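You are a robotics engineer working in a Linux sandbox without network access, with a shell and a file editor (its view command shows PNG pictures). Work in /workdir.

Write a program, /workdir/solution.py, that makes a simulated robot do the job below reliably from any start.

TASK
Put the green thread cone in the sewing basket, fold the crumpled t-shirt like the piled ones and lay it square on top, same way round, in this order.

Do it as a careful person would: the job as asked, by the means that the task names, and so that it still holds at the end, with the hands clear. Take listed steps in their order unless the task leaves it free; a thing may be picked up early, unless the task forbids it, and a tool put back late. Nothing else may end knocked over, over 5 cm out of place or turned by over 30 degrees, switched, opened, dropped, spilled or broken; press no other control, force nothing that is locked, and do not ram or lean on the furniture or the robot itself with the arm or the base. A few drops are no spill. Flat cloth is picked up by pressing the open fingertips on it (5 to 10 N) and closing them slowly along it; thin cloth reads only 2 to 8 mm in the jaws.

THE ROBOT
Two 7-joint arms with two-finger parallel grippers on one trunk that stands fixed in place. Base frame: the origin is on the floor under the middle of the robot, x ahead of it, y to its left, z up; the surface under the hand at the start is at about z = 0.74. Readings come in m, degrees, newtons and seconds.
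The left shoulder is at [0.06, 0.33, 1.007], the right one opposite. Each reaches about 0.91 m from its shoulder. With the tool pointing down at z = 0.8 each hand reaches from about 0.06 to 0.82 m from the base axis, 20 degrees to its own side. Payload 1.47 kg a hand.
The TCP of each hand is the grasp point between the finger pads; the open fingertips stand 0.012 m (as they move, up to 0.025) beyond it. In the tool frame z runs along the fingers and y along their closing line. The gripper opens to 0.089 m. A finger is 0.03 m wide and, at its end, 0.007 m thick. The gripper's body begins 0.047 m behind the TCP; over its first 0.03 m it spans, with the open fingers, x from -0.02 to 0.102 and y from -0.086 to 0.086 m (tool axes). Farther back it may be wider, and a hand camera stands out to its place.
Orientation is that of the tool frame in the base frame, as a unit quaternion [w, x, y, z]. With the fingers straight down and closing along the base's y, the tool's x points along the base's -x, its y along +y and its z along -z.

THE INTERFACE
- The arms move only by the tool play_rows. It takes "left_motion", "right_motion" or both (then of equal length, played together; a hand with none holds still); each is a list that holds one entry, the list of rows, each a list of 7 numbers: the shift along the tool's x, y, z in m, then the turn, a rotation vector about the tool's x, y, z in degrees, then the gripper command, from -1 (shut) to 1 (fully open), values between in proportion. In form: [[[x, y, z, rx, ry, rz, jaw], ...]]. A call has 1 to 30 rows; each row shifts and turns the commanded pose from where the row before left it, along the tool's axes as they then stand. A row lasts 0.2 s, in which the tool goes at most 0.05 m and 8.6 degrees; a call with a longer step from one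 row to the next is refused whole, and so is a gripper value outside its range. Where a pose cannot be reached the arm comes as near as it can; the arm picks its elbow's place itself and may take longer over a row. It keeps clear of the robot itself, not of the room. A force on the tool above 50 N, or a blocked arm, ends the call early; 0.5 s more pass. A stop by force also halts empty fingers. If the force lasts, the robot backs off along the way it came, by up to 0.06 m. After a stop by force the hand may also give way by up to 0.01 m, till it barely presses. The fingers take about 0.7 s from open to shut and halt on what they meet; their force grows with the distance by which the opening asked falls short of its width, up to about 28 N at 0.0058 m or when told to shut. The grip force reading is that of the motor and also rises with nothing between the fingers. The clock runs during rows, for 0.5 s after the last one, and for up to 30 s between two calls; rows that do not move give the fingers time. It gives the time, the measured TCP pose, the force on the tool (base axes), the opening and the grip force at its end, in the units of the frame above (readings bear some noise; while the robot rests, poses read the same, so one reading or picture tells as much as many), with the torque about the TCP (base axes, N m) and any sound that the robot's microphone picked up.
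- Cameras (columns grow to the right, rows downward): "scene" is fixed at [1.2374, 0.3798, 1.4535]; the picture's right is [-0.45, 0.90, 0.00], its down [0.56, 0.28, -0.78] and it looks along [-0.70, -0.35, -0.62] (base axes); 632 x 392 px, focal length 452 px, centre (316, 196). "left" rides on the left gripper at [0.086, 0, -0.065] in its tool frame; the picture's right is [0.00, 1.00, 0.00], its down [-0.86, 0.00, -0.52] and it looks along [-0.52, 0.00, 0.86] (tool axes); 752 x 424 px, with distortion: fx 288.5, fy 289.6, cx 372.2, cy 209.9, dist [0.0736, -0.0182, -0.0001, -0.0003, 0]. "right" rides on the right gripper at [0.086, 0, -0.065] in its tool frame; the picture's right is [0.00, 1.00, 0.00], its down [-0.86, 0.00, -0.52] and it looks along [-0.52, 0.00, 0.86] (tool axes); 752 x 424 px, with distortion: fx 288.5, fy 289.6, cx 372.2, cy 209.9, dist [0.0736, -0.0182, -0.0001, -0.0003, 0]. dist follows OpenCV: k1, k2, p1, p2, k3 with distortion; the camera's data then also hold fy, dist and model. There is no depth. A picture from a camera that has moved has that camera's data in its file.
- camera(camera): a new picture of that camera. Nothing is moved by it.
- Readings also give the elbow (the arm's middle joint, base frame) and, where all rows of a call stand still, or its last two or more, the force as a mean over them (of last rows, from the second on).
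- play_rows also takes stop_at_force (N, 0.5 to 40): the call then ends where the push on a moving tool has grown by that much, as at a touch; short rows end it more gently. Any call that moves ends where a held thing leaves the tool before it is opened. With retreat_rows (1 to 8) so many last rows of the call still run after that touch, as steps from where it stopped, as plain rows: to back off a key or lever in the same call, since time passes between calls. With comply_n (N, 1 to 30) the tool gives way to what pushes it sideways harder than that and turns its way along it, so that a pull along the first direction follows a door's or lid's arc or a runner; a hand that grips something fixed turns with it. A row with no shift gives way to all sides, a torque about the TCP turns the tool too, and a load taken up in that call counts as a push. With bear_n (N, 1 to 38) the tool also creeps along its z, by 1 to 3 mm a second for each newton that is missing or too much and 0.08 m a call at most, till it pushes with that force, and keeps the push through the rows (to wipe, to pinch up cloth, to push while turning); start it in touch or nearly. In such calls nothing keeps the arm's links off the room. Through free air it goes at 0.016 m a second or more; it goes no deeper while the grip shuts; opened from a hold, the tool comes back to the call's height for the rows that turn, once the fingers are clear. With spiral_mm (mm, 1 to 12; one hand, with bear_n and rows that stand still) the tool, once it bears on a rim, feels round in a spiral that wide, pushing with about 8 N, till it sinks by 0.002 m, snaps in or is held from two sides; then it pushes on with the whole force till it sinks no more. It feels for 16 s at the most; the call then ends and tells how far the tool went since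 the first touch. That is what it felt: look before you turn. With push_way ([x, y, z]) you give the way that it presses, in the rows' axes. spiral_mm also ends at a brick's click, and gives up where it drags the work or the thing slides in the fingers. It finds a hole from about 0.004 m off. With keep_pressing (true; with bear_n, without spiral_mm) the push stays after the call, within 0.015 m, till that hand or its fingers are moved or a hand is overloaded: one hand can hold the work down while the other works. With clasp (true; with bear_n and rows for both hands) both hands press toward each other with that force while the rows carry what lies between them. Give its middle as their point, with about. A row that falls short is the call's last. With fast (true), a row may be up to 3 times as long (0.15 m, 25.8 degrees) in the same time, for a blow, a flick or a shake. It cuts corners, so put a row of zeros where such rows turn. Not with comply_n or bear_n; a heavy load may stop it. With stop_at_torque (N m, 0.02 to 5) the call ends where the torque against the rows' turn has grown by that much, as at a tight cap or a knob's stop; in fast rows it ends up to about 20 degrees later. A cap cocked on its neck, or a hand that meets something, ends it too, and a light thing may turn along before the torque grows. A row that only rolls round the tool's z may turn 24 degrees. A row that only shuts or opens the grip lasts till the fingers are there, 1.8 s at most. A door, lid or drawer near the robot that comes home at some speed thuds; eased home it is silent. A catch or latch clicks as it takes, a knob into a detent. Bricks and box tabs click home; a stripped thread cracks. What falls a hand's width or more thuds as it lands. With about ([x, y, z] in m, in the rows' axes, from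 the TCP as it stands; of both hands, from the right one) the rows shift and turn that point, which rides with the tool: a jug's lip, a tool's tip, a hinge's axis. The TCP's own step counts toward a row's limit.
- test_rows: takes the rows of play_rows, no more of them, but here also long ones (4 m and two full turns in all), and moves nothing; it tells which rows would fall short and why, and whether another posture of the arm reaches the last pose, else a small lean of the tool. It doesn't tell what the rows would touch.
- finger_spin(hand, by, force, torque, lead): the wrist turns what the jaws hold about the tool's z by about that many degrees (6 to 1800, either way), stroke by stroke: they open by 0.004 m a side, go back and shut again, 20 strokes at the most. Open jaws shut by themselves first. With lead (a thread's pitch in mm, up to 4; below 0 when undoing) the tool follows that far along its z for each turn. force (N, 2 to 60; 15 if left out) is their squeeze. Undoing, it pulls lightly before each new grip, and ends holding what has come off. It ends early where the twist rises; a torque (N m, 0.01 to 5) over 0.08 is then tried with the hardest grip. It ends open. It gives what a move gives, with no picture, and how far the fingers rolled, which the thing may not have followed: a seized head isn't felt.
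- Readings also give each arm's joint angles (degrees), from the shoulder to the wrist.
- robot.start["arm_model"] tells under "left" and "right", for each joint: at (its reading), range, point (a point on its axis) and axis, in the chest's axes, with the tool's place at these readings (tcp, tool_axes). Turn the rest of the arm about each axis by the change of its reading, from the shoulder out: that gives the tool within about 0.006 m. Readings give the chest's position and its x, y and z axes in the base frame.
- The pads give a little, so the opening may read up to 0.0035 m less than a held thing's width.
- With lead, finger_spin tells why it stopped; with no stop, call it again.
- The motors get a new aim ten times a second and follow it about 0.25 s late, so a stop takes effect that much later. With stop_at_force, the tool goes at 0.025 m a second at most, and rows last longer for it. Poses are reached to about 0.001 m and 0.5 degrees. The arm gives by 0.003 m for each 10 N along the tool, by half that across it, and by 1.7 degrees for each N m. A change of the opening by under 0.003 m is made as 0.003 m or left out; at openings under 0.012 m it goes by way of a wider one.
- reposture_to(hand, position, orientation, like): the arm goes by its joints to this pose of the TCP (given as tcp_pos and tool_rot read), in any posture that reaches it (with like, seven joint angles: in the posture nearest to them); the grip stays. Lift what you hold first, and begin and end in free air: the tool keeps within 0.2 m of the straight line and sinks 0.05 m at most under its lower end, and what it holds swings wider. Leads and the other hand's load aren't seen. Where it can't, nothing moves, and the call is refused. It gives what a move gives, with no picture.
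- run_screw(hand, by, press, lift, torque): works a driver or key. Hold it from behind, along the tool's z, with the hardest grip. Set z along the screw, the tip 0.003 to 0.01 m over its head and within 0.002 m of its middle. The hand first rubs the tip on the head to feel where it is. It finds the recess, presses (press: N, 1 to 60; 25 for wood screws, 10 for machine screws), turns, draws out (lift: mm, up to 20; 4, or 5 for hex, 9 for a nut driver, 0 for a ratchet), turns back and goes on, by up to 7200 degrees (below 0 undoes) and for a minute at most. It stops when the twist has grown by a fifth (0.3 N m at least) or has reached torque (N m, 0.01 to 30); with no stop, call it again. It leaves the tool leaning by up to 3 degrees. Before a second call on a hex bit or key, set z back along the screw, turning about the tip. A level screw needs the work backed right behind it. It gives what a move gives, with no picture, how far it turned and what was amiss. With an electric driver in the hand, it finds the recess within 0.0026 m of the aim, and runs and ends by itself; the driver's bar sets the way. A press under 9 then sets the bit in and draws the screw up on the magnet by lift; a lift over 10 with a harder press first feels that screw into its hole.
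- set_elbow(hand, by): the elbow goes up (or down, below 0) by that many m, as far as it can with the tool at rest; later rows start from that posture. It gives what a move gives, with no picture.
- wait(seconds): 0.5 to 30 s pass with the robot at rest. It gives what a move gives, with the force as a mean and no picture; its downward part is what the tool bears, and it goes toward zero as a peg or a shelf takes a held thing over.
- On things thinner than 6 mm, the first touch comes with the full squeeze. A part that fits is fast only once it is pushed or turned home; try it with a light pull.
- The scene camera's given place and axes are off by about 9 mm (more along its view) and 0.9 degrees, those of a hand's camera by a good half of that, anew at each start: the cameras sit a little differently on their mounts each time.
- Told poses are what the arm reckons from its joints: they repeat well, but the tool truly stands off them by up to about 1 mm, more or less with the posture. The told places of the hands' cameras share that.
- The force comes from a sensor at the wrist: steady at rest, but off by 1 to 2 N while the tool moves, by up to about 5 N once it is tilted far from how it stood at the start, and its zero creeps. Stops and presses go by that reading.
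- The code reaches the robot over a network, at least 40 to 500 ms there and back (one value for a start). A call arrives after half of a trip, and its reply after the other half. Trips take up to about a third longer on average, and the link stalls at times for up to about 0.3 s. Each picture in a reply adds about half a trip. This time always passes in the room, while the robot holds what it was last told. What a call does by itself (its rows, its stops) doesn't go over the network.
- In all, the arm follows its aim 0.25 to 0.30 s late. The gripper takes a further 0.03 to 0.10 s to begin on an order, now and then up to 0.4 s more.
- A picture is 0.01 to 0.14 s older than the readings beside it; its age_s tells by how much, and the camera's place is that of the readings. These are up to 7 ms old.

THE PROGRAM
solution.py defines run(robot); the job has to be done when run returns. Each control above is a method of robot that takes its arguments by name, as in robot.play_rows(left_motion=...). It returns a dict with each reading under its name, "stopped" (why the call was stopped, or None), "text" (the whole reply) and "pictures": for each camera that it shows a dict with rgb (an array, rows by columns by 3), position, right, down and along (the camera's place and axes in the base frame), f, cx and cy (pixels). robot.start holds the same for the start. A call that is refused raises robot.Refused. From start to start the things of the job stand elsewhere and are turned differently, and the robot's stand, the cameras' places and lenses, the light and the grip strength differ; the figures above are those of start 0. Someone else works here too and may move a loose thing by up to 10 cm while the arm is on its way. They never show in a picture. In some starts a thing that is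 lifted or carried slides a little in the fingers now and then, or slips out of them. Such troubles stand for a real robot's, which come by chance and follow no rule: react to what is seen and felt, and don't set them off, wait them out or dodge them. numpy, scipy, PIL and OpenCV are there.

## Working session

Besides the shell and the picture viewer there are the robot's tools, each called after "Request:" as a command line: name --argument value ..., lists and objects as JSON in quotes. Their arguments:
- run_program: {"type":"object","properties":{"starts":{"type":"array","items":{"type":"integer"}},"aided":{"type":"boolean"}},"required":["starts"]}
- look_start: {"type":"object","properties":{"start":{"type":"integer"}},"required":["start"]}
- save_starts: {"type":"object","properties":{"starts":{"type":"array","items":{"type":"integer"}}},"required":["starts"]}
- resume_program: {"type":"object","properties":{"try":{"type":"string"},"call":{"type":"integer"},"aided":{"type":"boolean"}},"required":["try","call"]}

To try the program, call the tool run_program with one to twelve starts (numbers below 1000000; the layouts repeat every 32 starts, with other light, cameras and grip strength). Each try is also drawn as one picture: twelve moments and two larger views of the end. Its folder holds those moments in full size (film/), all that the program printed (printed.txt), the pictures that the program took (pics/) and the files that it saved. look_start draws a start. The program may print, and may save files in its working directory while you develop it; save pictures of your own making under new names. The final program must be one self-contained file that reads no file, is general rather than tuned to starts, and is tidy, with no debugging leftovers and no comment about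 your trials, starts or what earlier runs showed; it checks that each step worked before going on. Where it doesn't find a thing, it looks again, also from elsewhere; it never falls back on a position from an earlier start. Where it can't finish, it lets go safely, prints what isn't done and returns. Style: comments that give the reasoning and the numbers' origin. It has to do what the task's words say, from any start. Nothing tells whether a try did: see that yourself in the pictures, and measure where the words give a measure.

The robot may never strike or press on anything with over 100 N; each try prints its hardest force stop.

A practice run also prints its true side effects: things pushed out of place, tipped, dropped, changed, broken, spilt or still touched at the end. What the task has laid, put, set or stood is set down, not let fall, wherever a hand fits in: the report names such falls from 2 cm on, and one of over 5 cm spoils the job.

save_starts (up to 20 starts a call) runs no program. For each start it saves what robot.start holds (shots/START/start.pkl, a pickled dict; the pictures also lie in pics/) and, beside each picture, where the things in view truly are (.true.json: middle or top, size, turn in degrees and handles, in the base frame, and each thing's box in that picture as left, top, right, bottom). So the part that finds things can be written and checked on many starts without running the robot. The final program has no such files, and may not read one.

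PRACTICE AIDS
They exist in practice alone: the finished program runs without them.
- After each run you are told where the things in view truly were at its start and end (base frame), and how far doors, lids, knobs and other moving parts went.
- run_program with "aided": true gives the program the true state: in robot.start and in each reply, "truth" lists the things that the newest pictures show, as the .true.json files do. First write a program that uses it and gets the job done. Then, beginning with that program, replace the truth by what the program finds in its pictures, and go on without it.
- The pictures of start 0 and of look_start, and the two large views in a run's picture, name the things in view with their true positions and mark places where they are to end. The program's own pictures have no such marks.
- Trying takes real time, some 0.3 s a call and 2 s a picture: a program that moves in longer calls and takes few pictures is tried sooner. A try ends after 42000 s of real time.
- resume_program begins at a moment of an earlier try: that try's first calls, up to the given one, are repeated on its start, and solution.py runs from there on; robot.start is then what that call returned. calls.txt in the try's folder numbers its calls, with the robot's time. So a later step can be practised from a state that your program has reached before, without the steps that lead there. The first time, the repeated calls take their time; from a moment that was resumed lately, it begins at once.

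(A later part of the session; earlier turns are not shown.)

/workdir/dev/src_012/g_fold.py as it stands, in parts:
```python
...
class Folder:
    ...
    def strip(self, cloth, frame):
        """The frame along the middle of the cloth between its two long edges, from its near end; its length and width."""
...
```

Request:
run_program --starts '[364,365,366,367,369,370,374,375,378,380,382,383]'

```text
start 364: the program ran to its end; ended at 555 s after 287 calls; force stops 0; side effects: none; picture: runs/037_start364/film.png
truly, at the start (base frame, m): green thread cone middle [0.399, -0.273, 0.783], turned -119.0 degrees; tee basket top [0.47, 0.283, 0.744], turned -64.0 degrees; yellow t-shirt middle [0.459, -0.04, 0.764], its own corners (two of the hem, then the upper outer ends) [[0.447, -0.012, 0.741], [0.438, -0.036, 0.741], [0.49, -0.085, 0.741], [0.376, -0.038, 0.747]], the middle of its top edge [0.519, -0.03, 0.75], 23% lying open; sewing basket middle [0.47, 0.283, 0.765], turned -64.0 degrees; folded yellow t-shirt middle [0.402, -0.501, 0.771], turned -79.0 degrees; folded yellow t-shirt middle [0.415, -0.5, 0.75], turned -82.0 degrees
truly, at the end (base frame, m): green thread cone middle [0.475, 0.285, 0.787], turned -60.0 degrees; tee basket top [0.471, 0.282, 0.744], turned -64.0 degrees; yellow t-shirt middle [0.391, -0.495, 0.794], its own corners (two of the hem, then the upper outer ends) [[0.471, -0.44, 0.791], [0.478, -0.528, 0.794], [0.443, -0.539, 0.793], [0.428, -0.531, 0.79]], the middle of its top edge [0.503, -0.484, 0.783], 27% lying open; folded yellow t-shirt middle [0.407, -0.491, 0.771], turned -81.0 degrees; sewing basket middle [0.471, 0.282, 0.765], turned -64.0 degrees; folded yellow t-shirt middle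 [0.42, -0.487, 0.75], turned -83.0 degrees

start 365: the program ran to its end; ended at 1009 s after 508 calls; force stops 0; side effects: none; picture: runs/037_start365/film.png
truly, at the start (base frame, m): green thread cone middle [0.35, -0.145, 0.783], turned 17.0 degrees; tee basket top [0.534, 0.368, 0.744], turned -62.0 degrees; yellow t-shirt middle [0.449, -0.036, 0.764], its own corners (two of the hem, then the upper outer ends) [[0.443, -0.006, 0.741], [0.43, -0.027, 0.741], [0.469, -0.086, 0.741], [0.369, -0.016, 0.747]], the middle of its top edge [0.509, -0.039, 0.75], 24% lying open; sewing basket middle [0.534, 0.368, 0.765], turned -62.0 degrees
truly, at the end (base frame, m): green thread cone middle [0.526, 0.38, 0.787], turned 77.0 degrees; tee basket top [0.534, 0.368, 0.744], turned -62.0 degrees; yellow t-shirt middle [0.524, -0.384, 0.793], its own corners (two of the hem, then the upper outer ends) [[0.609, -0.395, 0.793], [0.584, -0.462, 0.79], [0.537, -0.439, 0.791], [0.559, -0.351, 0.792]], the middle of its top edge [0.617, -0.435, 0.783], 27% lying open; folded yellow t-shirt middle [0.541, -0.397, 0.771], turned -116.0 degrees; sewing basket middle [0.534, 0.368, 0.765], turned -62.0 degrees; folded yellow t-shirt middle [0.548, -0.399, 0.75], turned -116.0 degrees

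start 366: the program ran to its end; ended at 579 s after 305 calls; force stops 0; side effects: none; picture: runs/037_start366/film.png
truly, at the start (base frame, m): green thread cone middle [0.569, -0.287, 0.783], turned 161.0 degrees; tee basket top [0.672, 0.299, 0.744], turned -82.0 degrees; yellow t-shirt middle [0.601, -0.105, 0.764], its own corners (two of the hem, then the upper outer ends) [[0.592, -0.076, 0.741], [0.581, -0.099, 0.741], [0.627, -0.153, 0.741], [0.519, -0.094, 0.747]], the middle of its top edge [0.661, -0.102, 0.75], 23% lying open; sewing basket middle [0.672, 0.299, 0.765], turned -82.0 degrees
truly, at the end (base frame, m): green thread cone middle [0.678, 0.296, 0.787], turned -157.0 degrees; yellow t-shirt middle [0.742, -0.479, 0.796], its own corners (two of the hem, then the upper outer ends) [[0.819, -0.43, 0.79], [0.845, -0.495, 0.791], [0.775, -0.523, 0.791], [0.774, -0.431, 0.795]], the middle of its top edge [0.834, -0.47, 0.788], 25% lying open; sewing basket middle [0.673, 0.299, 0.765], turned -82.0 degrees

start 367: the program ran to its end; ended at 445 s after 242 calls; force stops 0; side effects: none; picture: runs/037_start367/film.png
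truly, at the start (base frame, m): green thread cone middle [0.374, -0.228, 0.783], turned -53.0 degrees; tee basket top [0.356, 0.359, 0.744], turned -98.0 degrees; yellow t-shirt middle [0.506, -0.067, 0.764], its own corners (two of the hem, then the upper outer ends) [[0.499, -0.037, 0.741], [0.487, -0.059, 0.741], [0.53, -0.116, 0.741], [0.425, -0.051, 0.747]], the middle of its top edge [0.567, -0.066, 0.75], 23% lying open; sewing basket middle [0.356, 0.359, 0.765], turned -98.0 degrees; folded yellow t-shirt middle [0.458, -0.431, 0.771], turned -101.0 degrees; folded yellow t-shirt middle [0.466, -0.445, 0.75], turned -104.0 degrees
truly, at the end (base frame, m): green thread cone middle [0.363, 0.356, 0.787], turned 7.0 degrees; tee basket top [0.356, 0.359, 0.744], turned -98.0 degrees; yellow t-shirt middle [0.458, -0.425, 0.795], its own corners (two of the hem, then the upper outer ends) [[0.551, -0.412, 0.789], [0.549, -0.476, 0.789], [0.455, -0.471, 0.795], [0.486, -0.395, 0.789]], the middle of its top edge [0.559, -0.44, 0.784], 25% lying open; folded yellow t-shirt middle [0.453, -0.424, 0.771], turned -103.0 degrees; sewing basket middle [0.356, 0.359, 0.765], turned -98.0 degrees; folded yellow t-shirt middle [0.462, -0.433, 0.75], turned -104.0 degrees

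start 369: the program ran to its end; ended at 561 s after 283 calls; force stops 0; side effects: none; picture: runs/037_start369/film.png
truly, at the start (base frame, m): green thread cone middle [0.328, -0.261, 0.783], turned 31.0 degrees; tee basket top [0.437, 0.449, 0.744], turned -110.0 degrees; yellow t-shirt middle [0.501, 0.02, 0.764], its own corners (two of the hem, then the upper outer ends) [[0.484, 0.046, 0.741], [0.481, 0.02, 0.741], [0.54, -0.018, 0.741], [0.42, 0.007, 0.747]], the middle of its top edge [0.558, 0.042, 0.75], 23% lying open; folded yellow t-shirt middle [0.552, -0.363, 0.771], turned -96.0 degrees; folded yellow t-shirt middle [0.561, -0.378, 0.75], turned -99.0 degrees; sewing basket middle [0.437, 0.449, 0.765], turned -110.0 degrees
truly, at the end (base frame, m): green thread cone middle [0.444, 0.451, 0.787], turned 120.0 degrees; tee basket top [0.438, 0.449, 0.744], turned -110.0 degrees; yellow t-shirt middle [0.545, -0.35, 0.794], its own corners (two of the hem, then the upper outer ends) [[0.638, -0.318, 0.793], [0.617, -0.399, 0.793], [0.579, -0.417, 0.798], [0.591, -0.338, 0.793]], the middle of its top edge [0.652, -0.371, 0.791], 26% lying open; sewing basket middle [0.438, 0.449, 0.765], turned -110.0 degrees; folded yellow t-shirt middle [0.546, -0.356, 0.771], turned -99.0 degrees; folded yellow t-shirt middle [0.556, -0.367, 0.75], turned -101.0 degrees

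start 370: the program ran to its end; ended at 873 s after 495 calls; force stops 0; side effects: none; picture: runs/037_start370/film.png
truly, at the start (base frame, m): green thread cone middle [0.506, -0.328, 0.783], turned -75.0 degrees; tee basket top [0.699, 0.244, 0.744], turned -71.0 degrees; yellow t-shirt middle [0.615, -0.148, 0.764], its own corners (two of the hem, then the upper outer ends) [[0.602, -0.12, 0.741], [0.595, -0.144, 0.741], [0.647, -0.192, 0.741], [0.532, -0.147, 0.747]], the middle of its top edge [0.675, -0.137, 0.75], 23% lying open; folded yellow t-shirt middle [0.587, -0.546, 0.771], turned -64.0 degrees; folded yellow t-shirt middle [0.6, -0.55, 0.75], turned -67.0 degrees; sewing basket middle [0.699, 0.244, 0.765], turned -71.0 degrees
truly, at the end (base frame, m): green thread cone middle [0.695, 0.247, 0.787], turned 0.0 degrees; tee basket top [0.699, 0.244, 0.744], turned -71.0 degrees; yellow t-shirt middle [0.568, -0.543, 0.794], its own corners (two of the hem, then the upper outer ends) [[0.646, -0.483, 0.796], [0.662, -0.556, 0.792], [0.615, -0.555, 0.792], [0.564, -0.54, 0.794]], the middle of its top edge [0.668, -0.512, 0.787], 26% lying open; sewing basket middle [0.699, 0.244, 0.765], turned -71.0 degrees

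start 374: the program ran to its end; ended at 512 s after 269 calls; force stops 0; side effects: none; picture: runs/037_start374/film.png
truly, at the start (base frame, m): green thread cone middle [0.371, -0.363, 0.783], turned 166.0 degrees; tee basket top [0.534, 0.207, 0.744], turned -54.0 degrees; yellow t-shirt middle [0.589, -0.208, 0.764], its own corners (two of the hem, then the upper outer ends) [[0.582, -0.178, 0.741], [0.57, -0.2, 0.741], [0.612, -0.257, 0.741], [0.508, -0.19, 0.747]], the middle of its top edge [0.65, -0.209, 0.75], 23% lying open; sewing basket middle [0.534, 0.207, 0.765], turned -54.0 degrees
truly, at the end (base frame, m): green thread cone middle [0.539, 0.201, 0.787], turned -149.0 degrees; tee basket top [0.535, 0.206, 0.744], turned -54.0 degrees; yellow t-shirt middle [0.649, -0.577, 0.796], its own corners (two of the hem, then the upper outer ends) [[0.752, -0.581, 0.793], [0.708, -0.646, 0.793], [0.635, -0.632, 0.794], [0.676, -0.558, 0.789]], the middle of its top edge [0.738, -0.63, 0.784], 25% lying open; sewing basket middle [0.535, 0.206, 0.765], turned -54.0 degrees; folded yellow t-shirt middle [0.653, -0.579, 0.771], turned -119.0 degrees; folded yellow t-shirt middle [0.661, -0.58, 0.75], turned -120.0 degrees

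start 375: the program ran to its end; ended at 429 s after 228 calls; force stops 0; side effects: none; picture: runs/037_start375/film.png
truly, at the start (base frame, m): green thread cone middle [0.275, -0.103, 0.783], turned -102.0 degrees; tee basket top [0.504, 0.482, 0.744], turned -126.0 degrees; yellow t-shirt middle [0.49, 0.122, 0.764], its own corners (two of the hem, then the upper outer ends) [[0.48, 0.151, 0.741], [0.47, 0.128, 0.741], [0.516, 0.074, 0.741], [0.408, 0.132, 0.747]], the middle of its top edge [0.55, 0.126, 0.75], 23% lying open; sewing basket middle [0.504, 0.482, 0.765], turned -126.0 degrees; folded yellow t-shirt middle [0.539, -0.305, 0.771], turned -91.0 degrees; folded yellow t-shirt middle [0.549, -0.314, 0.75], turned -93.0 degrees
truly, at the end (base frame, m): green thread cone middle [0.511, 0.491, 0.787], turned -12.0 degrees; tee basket top [0.504, 0.482, 0.744], turned -126.0 degrees; yellow t-shirt middle [0.545, -0.302, 0.793], its own corners (two of the hem, then the upper outer ends) [[0.618, -0.258, 0.793], [0.629, -0.346, 0.789], [0.543, -0.348, 0.79], [0.607, -0.306, 0.798]], the middle of its top edge [0.655, -0.303, 0.784], 28% lying open; folded yellow t-shirt middle [0.539, -0.305, 0.771], turned -91.0 degrees; sewing basket middle [0.504, 0.482, 0.765], turned -126.0 degrees

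start 378: the program ran to its end; ended at 656 s after 315 calls; force stops 0; side effects: none; picture: runs/037_start378/film.png
truly, at the start (base frame, m): green thread cone middle [0.507, 0.058, 0.783], turned -56.0 degrees; tee basket top [0.624, 0.577, 0.744], turned -112.0 degrees; yellow t-shirt middle [0.664, 0.219, 0.764], its own corners (two of the hem, then the upper outer ends) [[0.645, 0.243, 0.741], [0.643, 0.218, 0.741], [0.705, 0.183, 0.741], [0.583, 0.201, 0.747]], the middle of its top edge [0.719, 0.243, 0.75], 23% lying open; folded yellow t-shirt middle [0.657, -0.168, 0.771], turned -79.0 degrees; folded yellow t-shirt middle [0.671, -0.167, 0.75], turned -81.0 degrees
truly, at the end (base frame, m): green thread cone middle [0.627, 0.57, 0.787], turned 3.0 degrees; tee basket top [0.625, 0.577, 0.744], turned -112.0 degrees; yellow t-shirt middle [0.642, -0.165, 0.794], its own corners (two of the hem, then the upper outer ends) [[0.736, -0.124, 0.794], [0.734, -0.213, 0.795], [0.664, -0.207, 0.789], [0.636, -0.126, 0.803]], the middle of its top edge [0.75, -0.148, 0.783], 27% lying open; sewing basket middle [0.625, 0.577, 0.765], turned -112.0 degrees; folded yellow t-shirt middle [0.657, -0.168, 0.771], turned -79.0 degrees; folded yellow t-shirt middle [0.671, -0.167, 0.75], turned -81.0 degrees

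start 380: the program ran to its end; ended at 720 s after 363 calls; force stops 0; side effects: none; picture: runs/037_start380/film.png
truly, at the start (base frame, m): green thread cone middle [0.335, -0.306, 0.783], turned 168.0 degrees; tee basket top [0.567, 0.34, 0.744], turned -79.0 degrees; yellow t-shirt middle [0.487, -0.114, 0.764], its own corners (two of the hem, then the upper outer ends) [[0.468, -0.09, 0.741], [0.466, -0.115, 0.741], [0.528, -0.15, 0.741], [0.406, -0.132, 0.747]], the middle of its top edge [0.542, -0.09, 0.75], 23% lying open; sewing basket middle [0.567, 0.34, 0.765], turned -79.0 degrees; folded yellow t-shirt middle [0.525, -0.468, 0.771], turned -60.0 degrees; folded yellow t-shirt middle [0.537, -0.473, 0.75], turned -63.0 degrees
truly, at the end (base frame, m): green thread cone middle [0.569, 0.344, 0.787], turned -118.0 degrees; tee basket top [0.568, 0.34, 0.744], turned -79.0 degrees; yellow t-shirt middle [0.522, -0.469, 0.795], its own corners (two of the hem, then the upper outer ends) [[0.578, -0.402, 0.793], [0.621, -0.461, 0.792], [0.537, -0.514, 0.793], [0.56, -0.441, 0.799]], the middle of its top edge [0.613, -0.409, 0.783], 26% lying open; folded yellow t-shirt middle [0.521, -0.466, 0.771], turned -62.0 degrees; folded yellow t-shirt middle [0.532, -0.467, 0.75], turned -64.0 degrees; sewing basket middle [0.568, 0.34, 0.765], turned -79.0 degrees

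start 382: the program ran to its end; ended at 493 s after 241 calls; force stops 0; side effects: none; picture: runs/037_start382/film.png
truly, at the start (base frame, m): green thread cone middle [0.436, -0.082, 0.783], turned 26.0 degrees; tee basket top [0.599, 0.537, 0.744], turned -89.0 degrees; yellow t-shirt middle [0.552, 0.098, 0.764], its own corners (two of the hem, then the upper outer ends) [[0.539, 0.126, 0.741], [0.532, 0.101, 0.741], [0.584, 0.054, 0.741], [0.47, 0.098, 0.747]], the middle of its top edge [0.612, 0.11, 0.75], 23% lying open; folded yellow t-shirt middle [0.548, -0.289, 0.771], turned -67.0 degrees; folded yellow t-shirt middle [0.561, -0.292, 0.75], turned -69.0 degrees
truly, at the end (base frame, m): green thread cone middle [0.598, 0.538, 0.787], turned 101.0 degrees; tee basket top [0.6, 0.537, 0.744], turned -89.0 degrees; yellow t-shirt middle [0.53, -0.295, 0.795], its own corners (two of the hem, then the upper outer ends) [[0.587, -0.235, 0.79], [0.594, -0.293, 0.792], [0.559, -0.315, 0.791], [0.554, -0.246, 0.792]], the middle of its top edge [0.635, -0.26, 0.783], 26% lying open; folded yellow t-shirt middle [0.548, -0.289, 0.771], turned -67.0 degrees; folded yellow t-shirt middle [0.561, -0.292, 0.75], turned -69.0 degrees; sewing basket middle [0.6, 0.537, 0.765], turned -89.0 degrees

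start 383: the program ran to its end; ended at 496 s after 260 calls; force stops 0; side effects: none; picture: runs/037_start383/film.png
truly, at the start (base frame, m): green thread cone middle [0.426, -0.015, 0.783], turned -172.0 degrees; tee basket top [0.6, 0.54, 0.744], turned -114.0 degrees; yellow t-shirt middle [0.591, 0.101, 0.764], its own corners (two of the hem, then the upper outer ends) [[0.595, 0.131, 0.741], [0.576, 0.115, 0.741], [0.595, 0.046, 0.741], [0.522, 0.146, 0.747]], the middle of its top edge [0.648, 0.078, 0.75], 23% lying open; sewing basket middle [0.6, 0.54, 0.765], turned -114.0 degrees; folded yellow t-shirt middle [0.64, -0.271, 0.771], turned -85.0 degrees; folded yellow t-shirt middle [0.653, -0.275, 0.75], turned -88.0 degrees
truly, at the end (base frame, m): green thread cone middle [0.597, 0.534, 0.787], turned -111.0 degrees; tee basket top [0.601, 0.54, 0.744], turned -114.0 degrees; yellow t-shirt middle [0.628, -0.271, 0.795], its own corners (two of the hem, then the upper outer ends) [[0.716, -0.213, 0.797], [0.712, -0.279, 0.795], [0.643, -0.333, 0.796], [0.646, -0.229, 0.795]], the middle of its top edge [0.733, -0.273, 0.79], 26% lying open; sewing basket middle [0.601, 0.54, 0.765], turned -114.0 degrees; folded yellow t-shirt middle [0.64, -0.271, 0.771], turned -85.0 degrees; folded yellow t-shirt middle [0.653, -0.275, 0.75], turned -88.0 degrees
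```

```bash
cd /workdir; S="364 365 366 367 369 370 374 375 378 380 382 383"; for s in $S; do echo "== $s: $(head -5 runs/037_start$s/printed.txt)"; done; cmp solution.py runs/037_start364/solution.py && echo same; python3 dev/tf.py 037 $S | paste - -
```

```text
== 364: 
== 365: 
== 366: 
== 367: 
== 369: 
== 370: 
== 374: 
== 375: 
== 378: 
== 380: 
== 382: 
== 383: 
same
364 t= 523 over: crease 0.003 collar 0.011 right 0.012 left 0.003 dot [0.009 0.003] far [0.028 0.034] all [0.032 0.038] slid 0.08	     curl cm2 [0.0, 0.0, 0.0]
365 t= 521 over: crease 0.030 collar 0.002 right 0.005 left -0.002 dot [ 0.005 -0.008] far [0.026 0.036] all [0.032 0.038] slid 0.10	     curl cm2 [0.0, 0.0, 0.0]
365 t= 548 over: crease 0.031 collar 0.001 right 0.005 left -0.002 dot [ 0.005 -0.008] far [0.026 0.034] all [0.03  0.036] slid 0.10	     curl cm2 [0.0, 0.0, 0.0]
365 t= 575 over: crease 0.031 collar 0.003 right 0.003 left -0.002 dot [ 0.005 -0.008] far [0.026 0.034] all [0.03  0.036] slid 0.10	     curl cm2 [0.0, 0.0, 0.0]
365 t= 978 over: crease 0.015 collar 0.006 right 0.007 left -0.006 dot [-0.004  0.003] far [0.026 0.032] all [0.03  0.038] slid 0.11	     curl cm2 [0.4, 0.4, 0.4]
366 t= 513 over: crease -0.001 collar 0.006 right 0.007 left 0.004 dot [-0.002  0.002] far [0.027 0.035] all [0.033 0.045] slid 0.24	     curl cm2 [0.2, 0.2, 0.2]
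366 t= 544 over: crease -0.005 collar 0.006 right 0.008 left 0.007 dot [0.001 0.004] far [0.025 0.033] all [0.033 0.043] slid 0.24	     curl cm2 [0.0, 0.0, 0.0]
367 t= 416 over: crease 0.010 collar 0.016 right 0.012 left -0.014 dot [0.02 0.  ] far [0.03  0.036] all [0.032 0.038] slid 0.07	     curl cm2 [0.4, 0.4, 0.4]
369 t= 530 over: crease 0.014 collar 0.010 right 0.004 left -0.004 dot [0.012 0.006] far [0.029 0.035] all [0.033 0.037] slid 0.07	     curl cm2 [0.0, 0.0, 0.0]
370 t= 399 over: crease 0.026 collar 0.006 right 0.008 left 0.018 dot [-0.002  0.008] far [0.025 0.035] all [0.031 0.041] slid 0.16	     curl cm2 [0.0, 0.0, 0.0]
370 t= 424 over: crease 0.024 collar 0.006 right 0.006 left 0.020 dot [-0.001  0.01 ] far [0.025 0.033] all [0.031 0.039] slid 0.16	     curl cm2 [0.2, 0.2, 0.2]
370 t= 448 over: crease 0.024 collar 0.006 right 0.007 left 0.022 dot [-0.001  0.01 ] far [0.025 0.033] all [0.033 0.039] slid 0.16	     curl cm2 [0.0, 0.0, 0.0]
370 t= 842 over: crease -0.001 collar 0.006 right 0.001 left 0.008 dot [0.003 0.001] far [0.027 0.033] all [0.033 0.039] slid 0.16	     curl cm2 [0.0, 0.0, 0.0]
374 t= 476 over: crease 0.008 collar 0.004 right -0.000 left 0.005 dot [ 0.005 -0.004] far [0.03  0.034] all [0.034 0.042] slid 0.28	     curl cm2 [0.2, 0.0, 0.0]
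375 t= 420 over: crease 0.012 collar 0.020 right 0.008 left 0.008 dot [0.028 0.008] far [0.029 0.033] all [0.029 0.035] slid 0.00	     curl cm2 [0.0, 0.0, 0.0]
378 t= 645 over: crease 0.004 collar 0.006 right 0.010 left 0.009 dot [0.001 0.004] far [0.028 0.034] all [0.032 0.04 ] slid 0.00	     curl cm2 [0.0, 0.0, 0.0]
380 t= 689 over: crease 0.001 collar -0.003 right 0.007 left -0.000 dot [0.017 0.003] far [0.027 0.033] all [0.033 0.043] slid 0.07	     curl cm2 [0.0, 0.0, 0.0]
382 t= 480 over: crease 0.012 collar -0.000 right 0.011 left 0.005 dot [0.001 0.006] far [0.026 0.038] all [0.032 0.04 ] slid 0.01	     curl cm2 [0.0, 0.0, 0.0]
383 t= 484 over: crease 0.009 collar 0.006 right 0.011 left 0.002 dot [ 0.004 -0.006] far [0.028 0.034] all [0.034 0.038] slid 0.00	     curl cm2 [0.0, 0.0, 0.0]
```

View /workdir/dev/v.png

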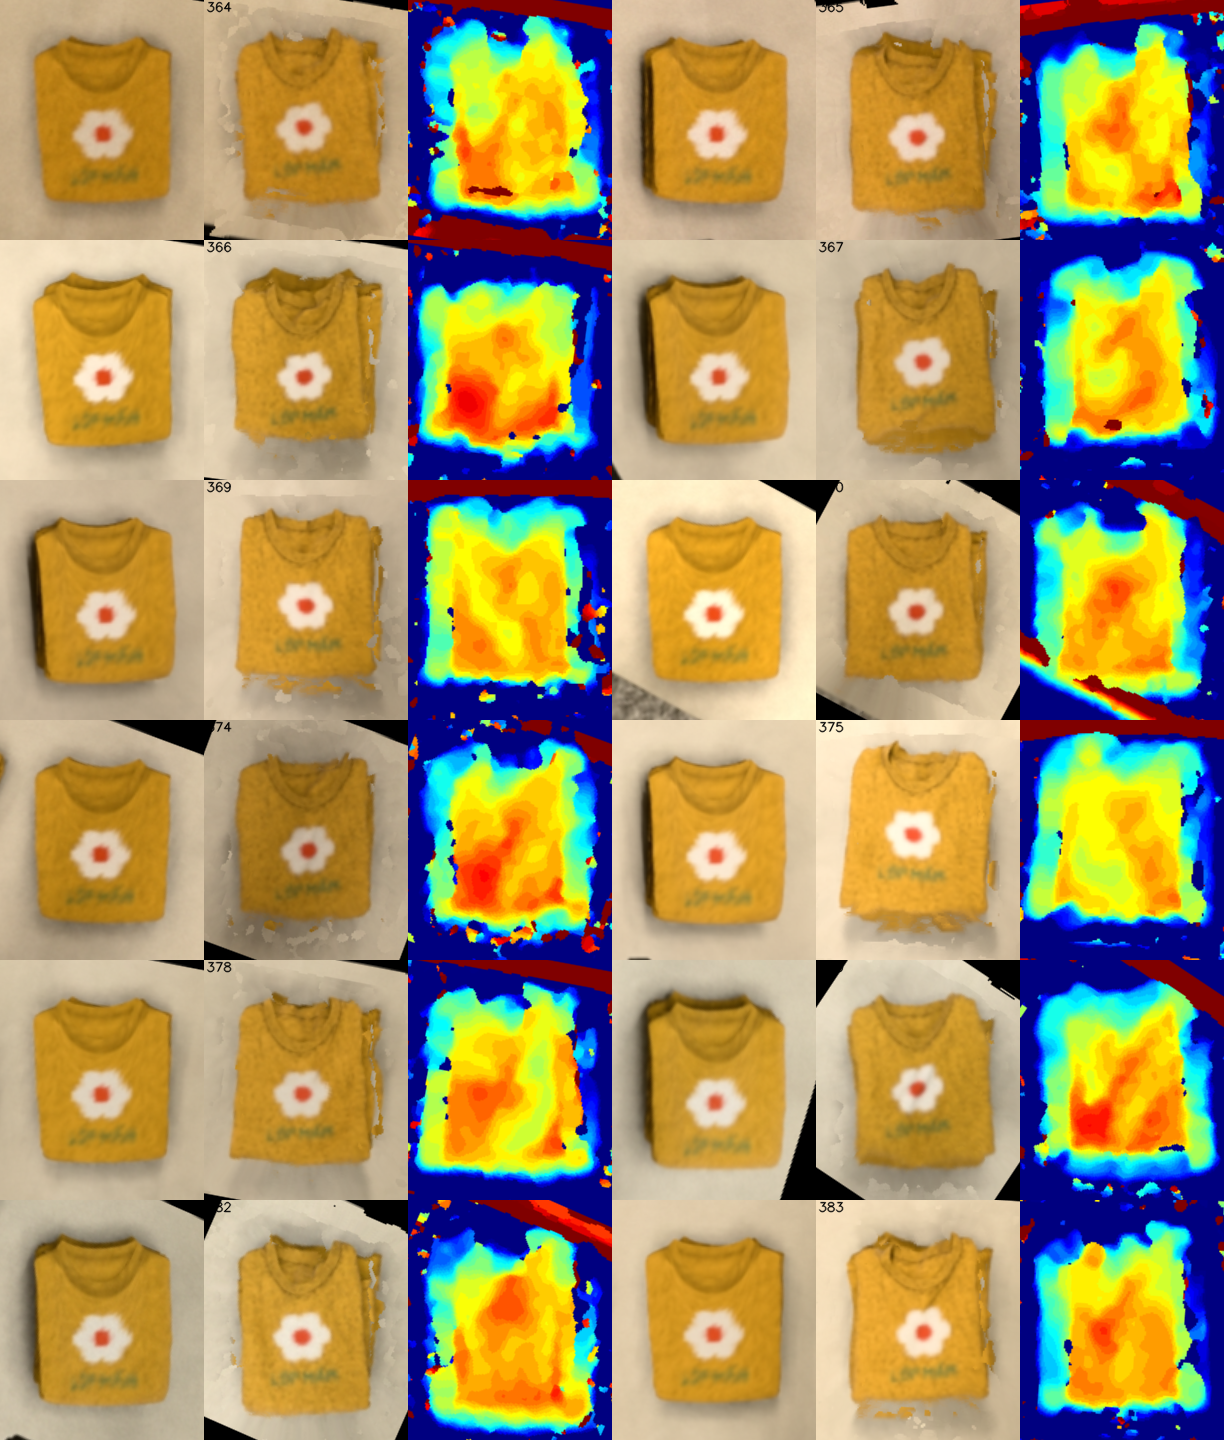

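```bash
cd /workdir; cat > dev/cone_sheet.py <<'EOF'
# pictures from the end of the survey to the first picture of the spreading, one row a start
import sys,glob,os,cv2,numpy as np
rows=[]
for n in sys.argv[2:]:
    d=f'runs/{sys.argv[1]}_start{n}'
    fs=[f for f in sorted(glob.glob(d+'/pics/*.png'),key=lambda f:int(os.path.basename(f).split('_')[0])) if '/000_' not in f]
    T=[float(l.split()[1]) for l in open(d+'/calls.txt') if l.strip().endswith('camera')]
    ims=[]
    for f,t in list(zip(fs,T))[13:27]:
        im=cv2.resize(cv2.imread(f)[:,140:610],(106,96),interpolation=cv2.INTER_AREA); cv2.putText(im,'%s %.0f'%(n,t),(2,10),0,0.35,(0,0,255),1,cv2.LINE_AA); ims.append(im)
    rows.append(np.hstack(ims))
cv2.imwrite('dev/s1.png',np.vstack(rows))
EOF
python3 dev/cone_sheet.py 037 364 365 366 367 369 370 374 375 378 380 382 383
cat > dev/close.py <<'EOF'
import sys,glob,os,cv2,numpy as np
ims=[]
for a in sys.argv[2:]:
    n,t=a.split(':'); d=f'runs/{sys.argv[1]}_start{n}'
    fs=[f for f in sorted(glob.glob(d+'/pics/*.png'),key=lambda f:int(os.path.basename(f).split('_')[0])) if '/000_' not in f]
    T=[float(l.split()[1]) for l in open(d+'/calls.txt') if l.strip().endswith('camera')]
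    i=int(np.argmin(np.abs(np.array(T)-float(t))))+1
    im=cv2.resize(cv2.imread(fs[i])[20:270,250:500],None,fx=1.4,fy=1.4,interpolation=cv2.INTER_CUBIC); cv2.putText(im,n,(2,14),0,0.5,(0,0,255),1); ims.append(im)
ims+=[ims[0]*0]*(-len(ims)%4)
cv2.imwrite('dev/s2.png',np.vstack([np.hstack(ims[i:i+4]) for i in range(0,len(ims),4)]))
EOF
python3 dev/close.py 037 364:523 365:978 366:544 367:416 369:530 370:842 374:476 375:420 378:645 380:689 382:480 383:484
```

```text
(no output)
```

View /workdir/dev/s2.png

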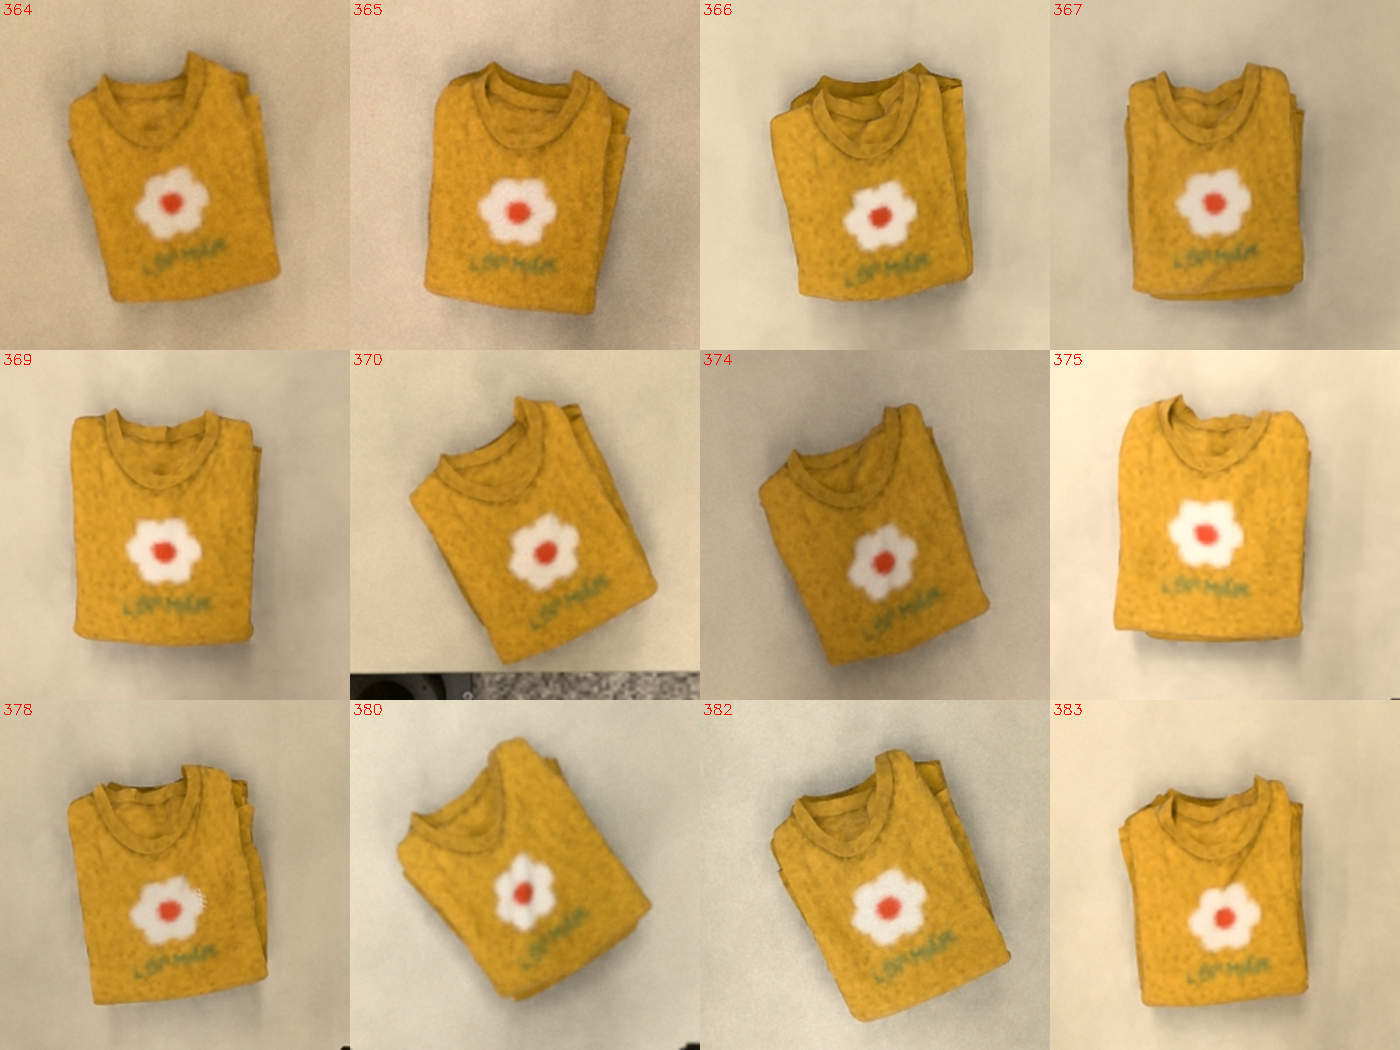

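View /workdir/dev/s1.png

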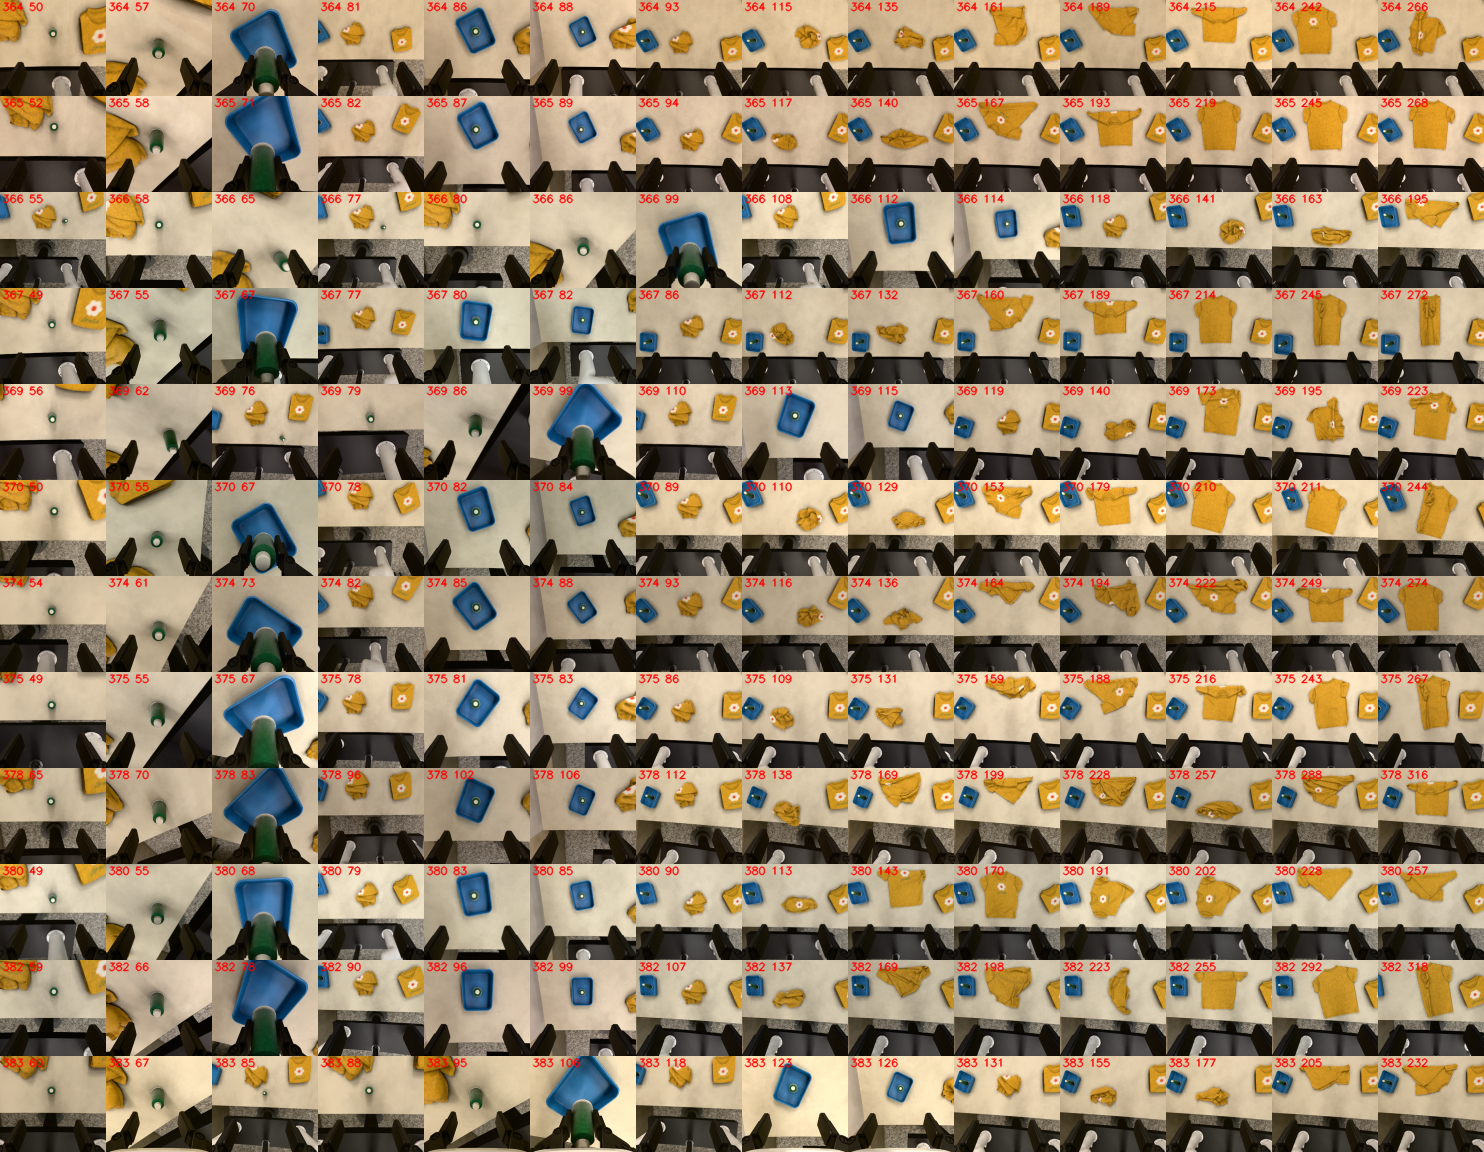

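```bash
cd /workdir; awk '$2>60 && $2<112' runs/037_start383/calls.txt | tr '\n' ';'; cp -r src dev/src_037; cmp solution.py runs/037_start383/solution.py && echo same
```

```text
47 60.1 s play_rows;48 60.3 s camera;49 60.7 s test_rows;50 64.7 s play_rows;51 66.4 s reposture_to;52 66.7 s camera;53 67.8 s play_rows;54 71.3 s play_rows;55 72.7 s play_rows;56 74.5 s play_rows;57 76.3 s play_rows;58 77.8 s reposture_to;59 79.2 s play_rows;60 80.2 s reposture_to;61 80.4 s test_rows;62 83.5 s play_rows;63 85.1 s reposture_to;64 85.3 s camera;65 85.7 s test_rows;66 88.3 s play_rows;67 88.5 s camera;68 88.9 s test_rows;69 93.0 s play_rows;70 94.5 s reposture_to;71 94.8 s camera;72 95.9 s play_rows;73 99.4 s play_rows;74 101.3 s play_rows;75 106.3 s play_rows;76 106.5 s camera;77 108.0 s play_rows;78 110.3 s play_rows;same
```

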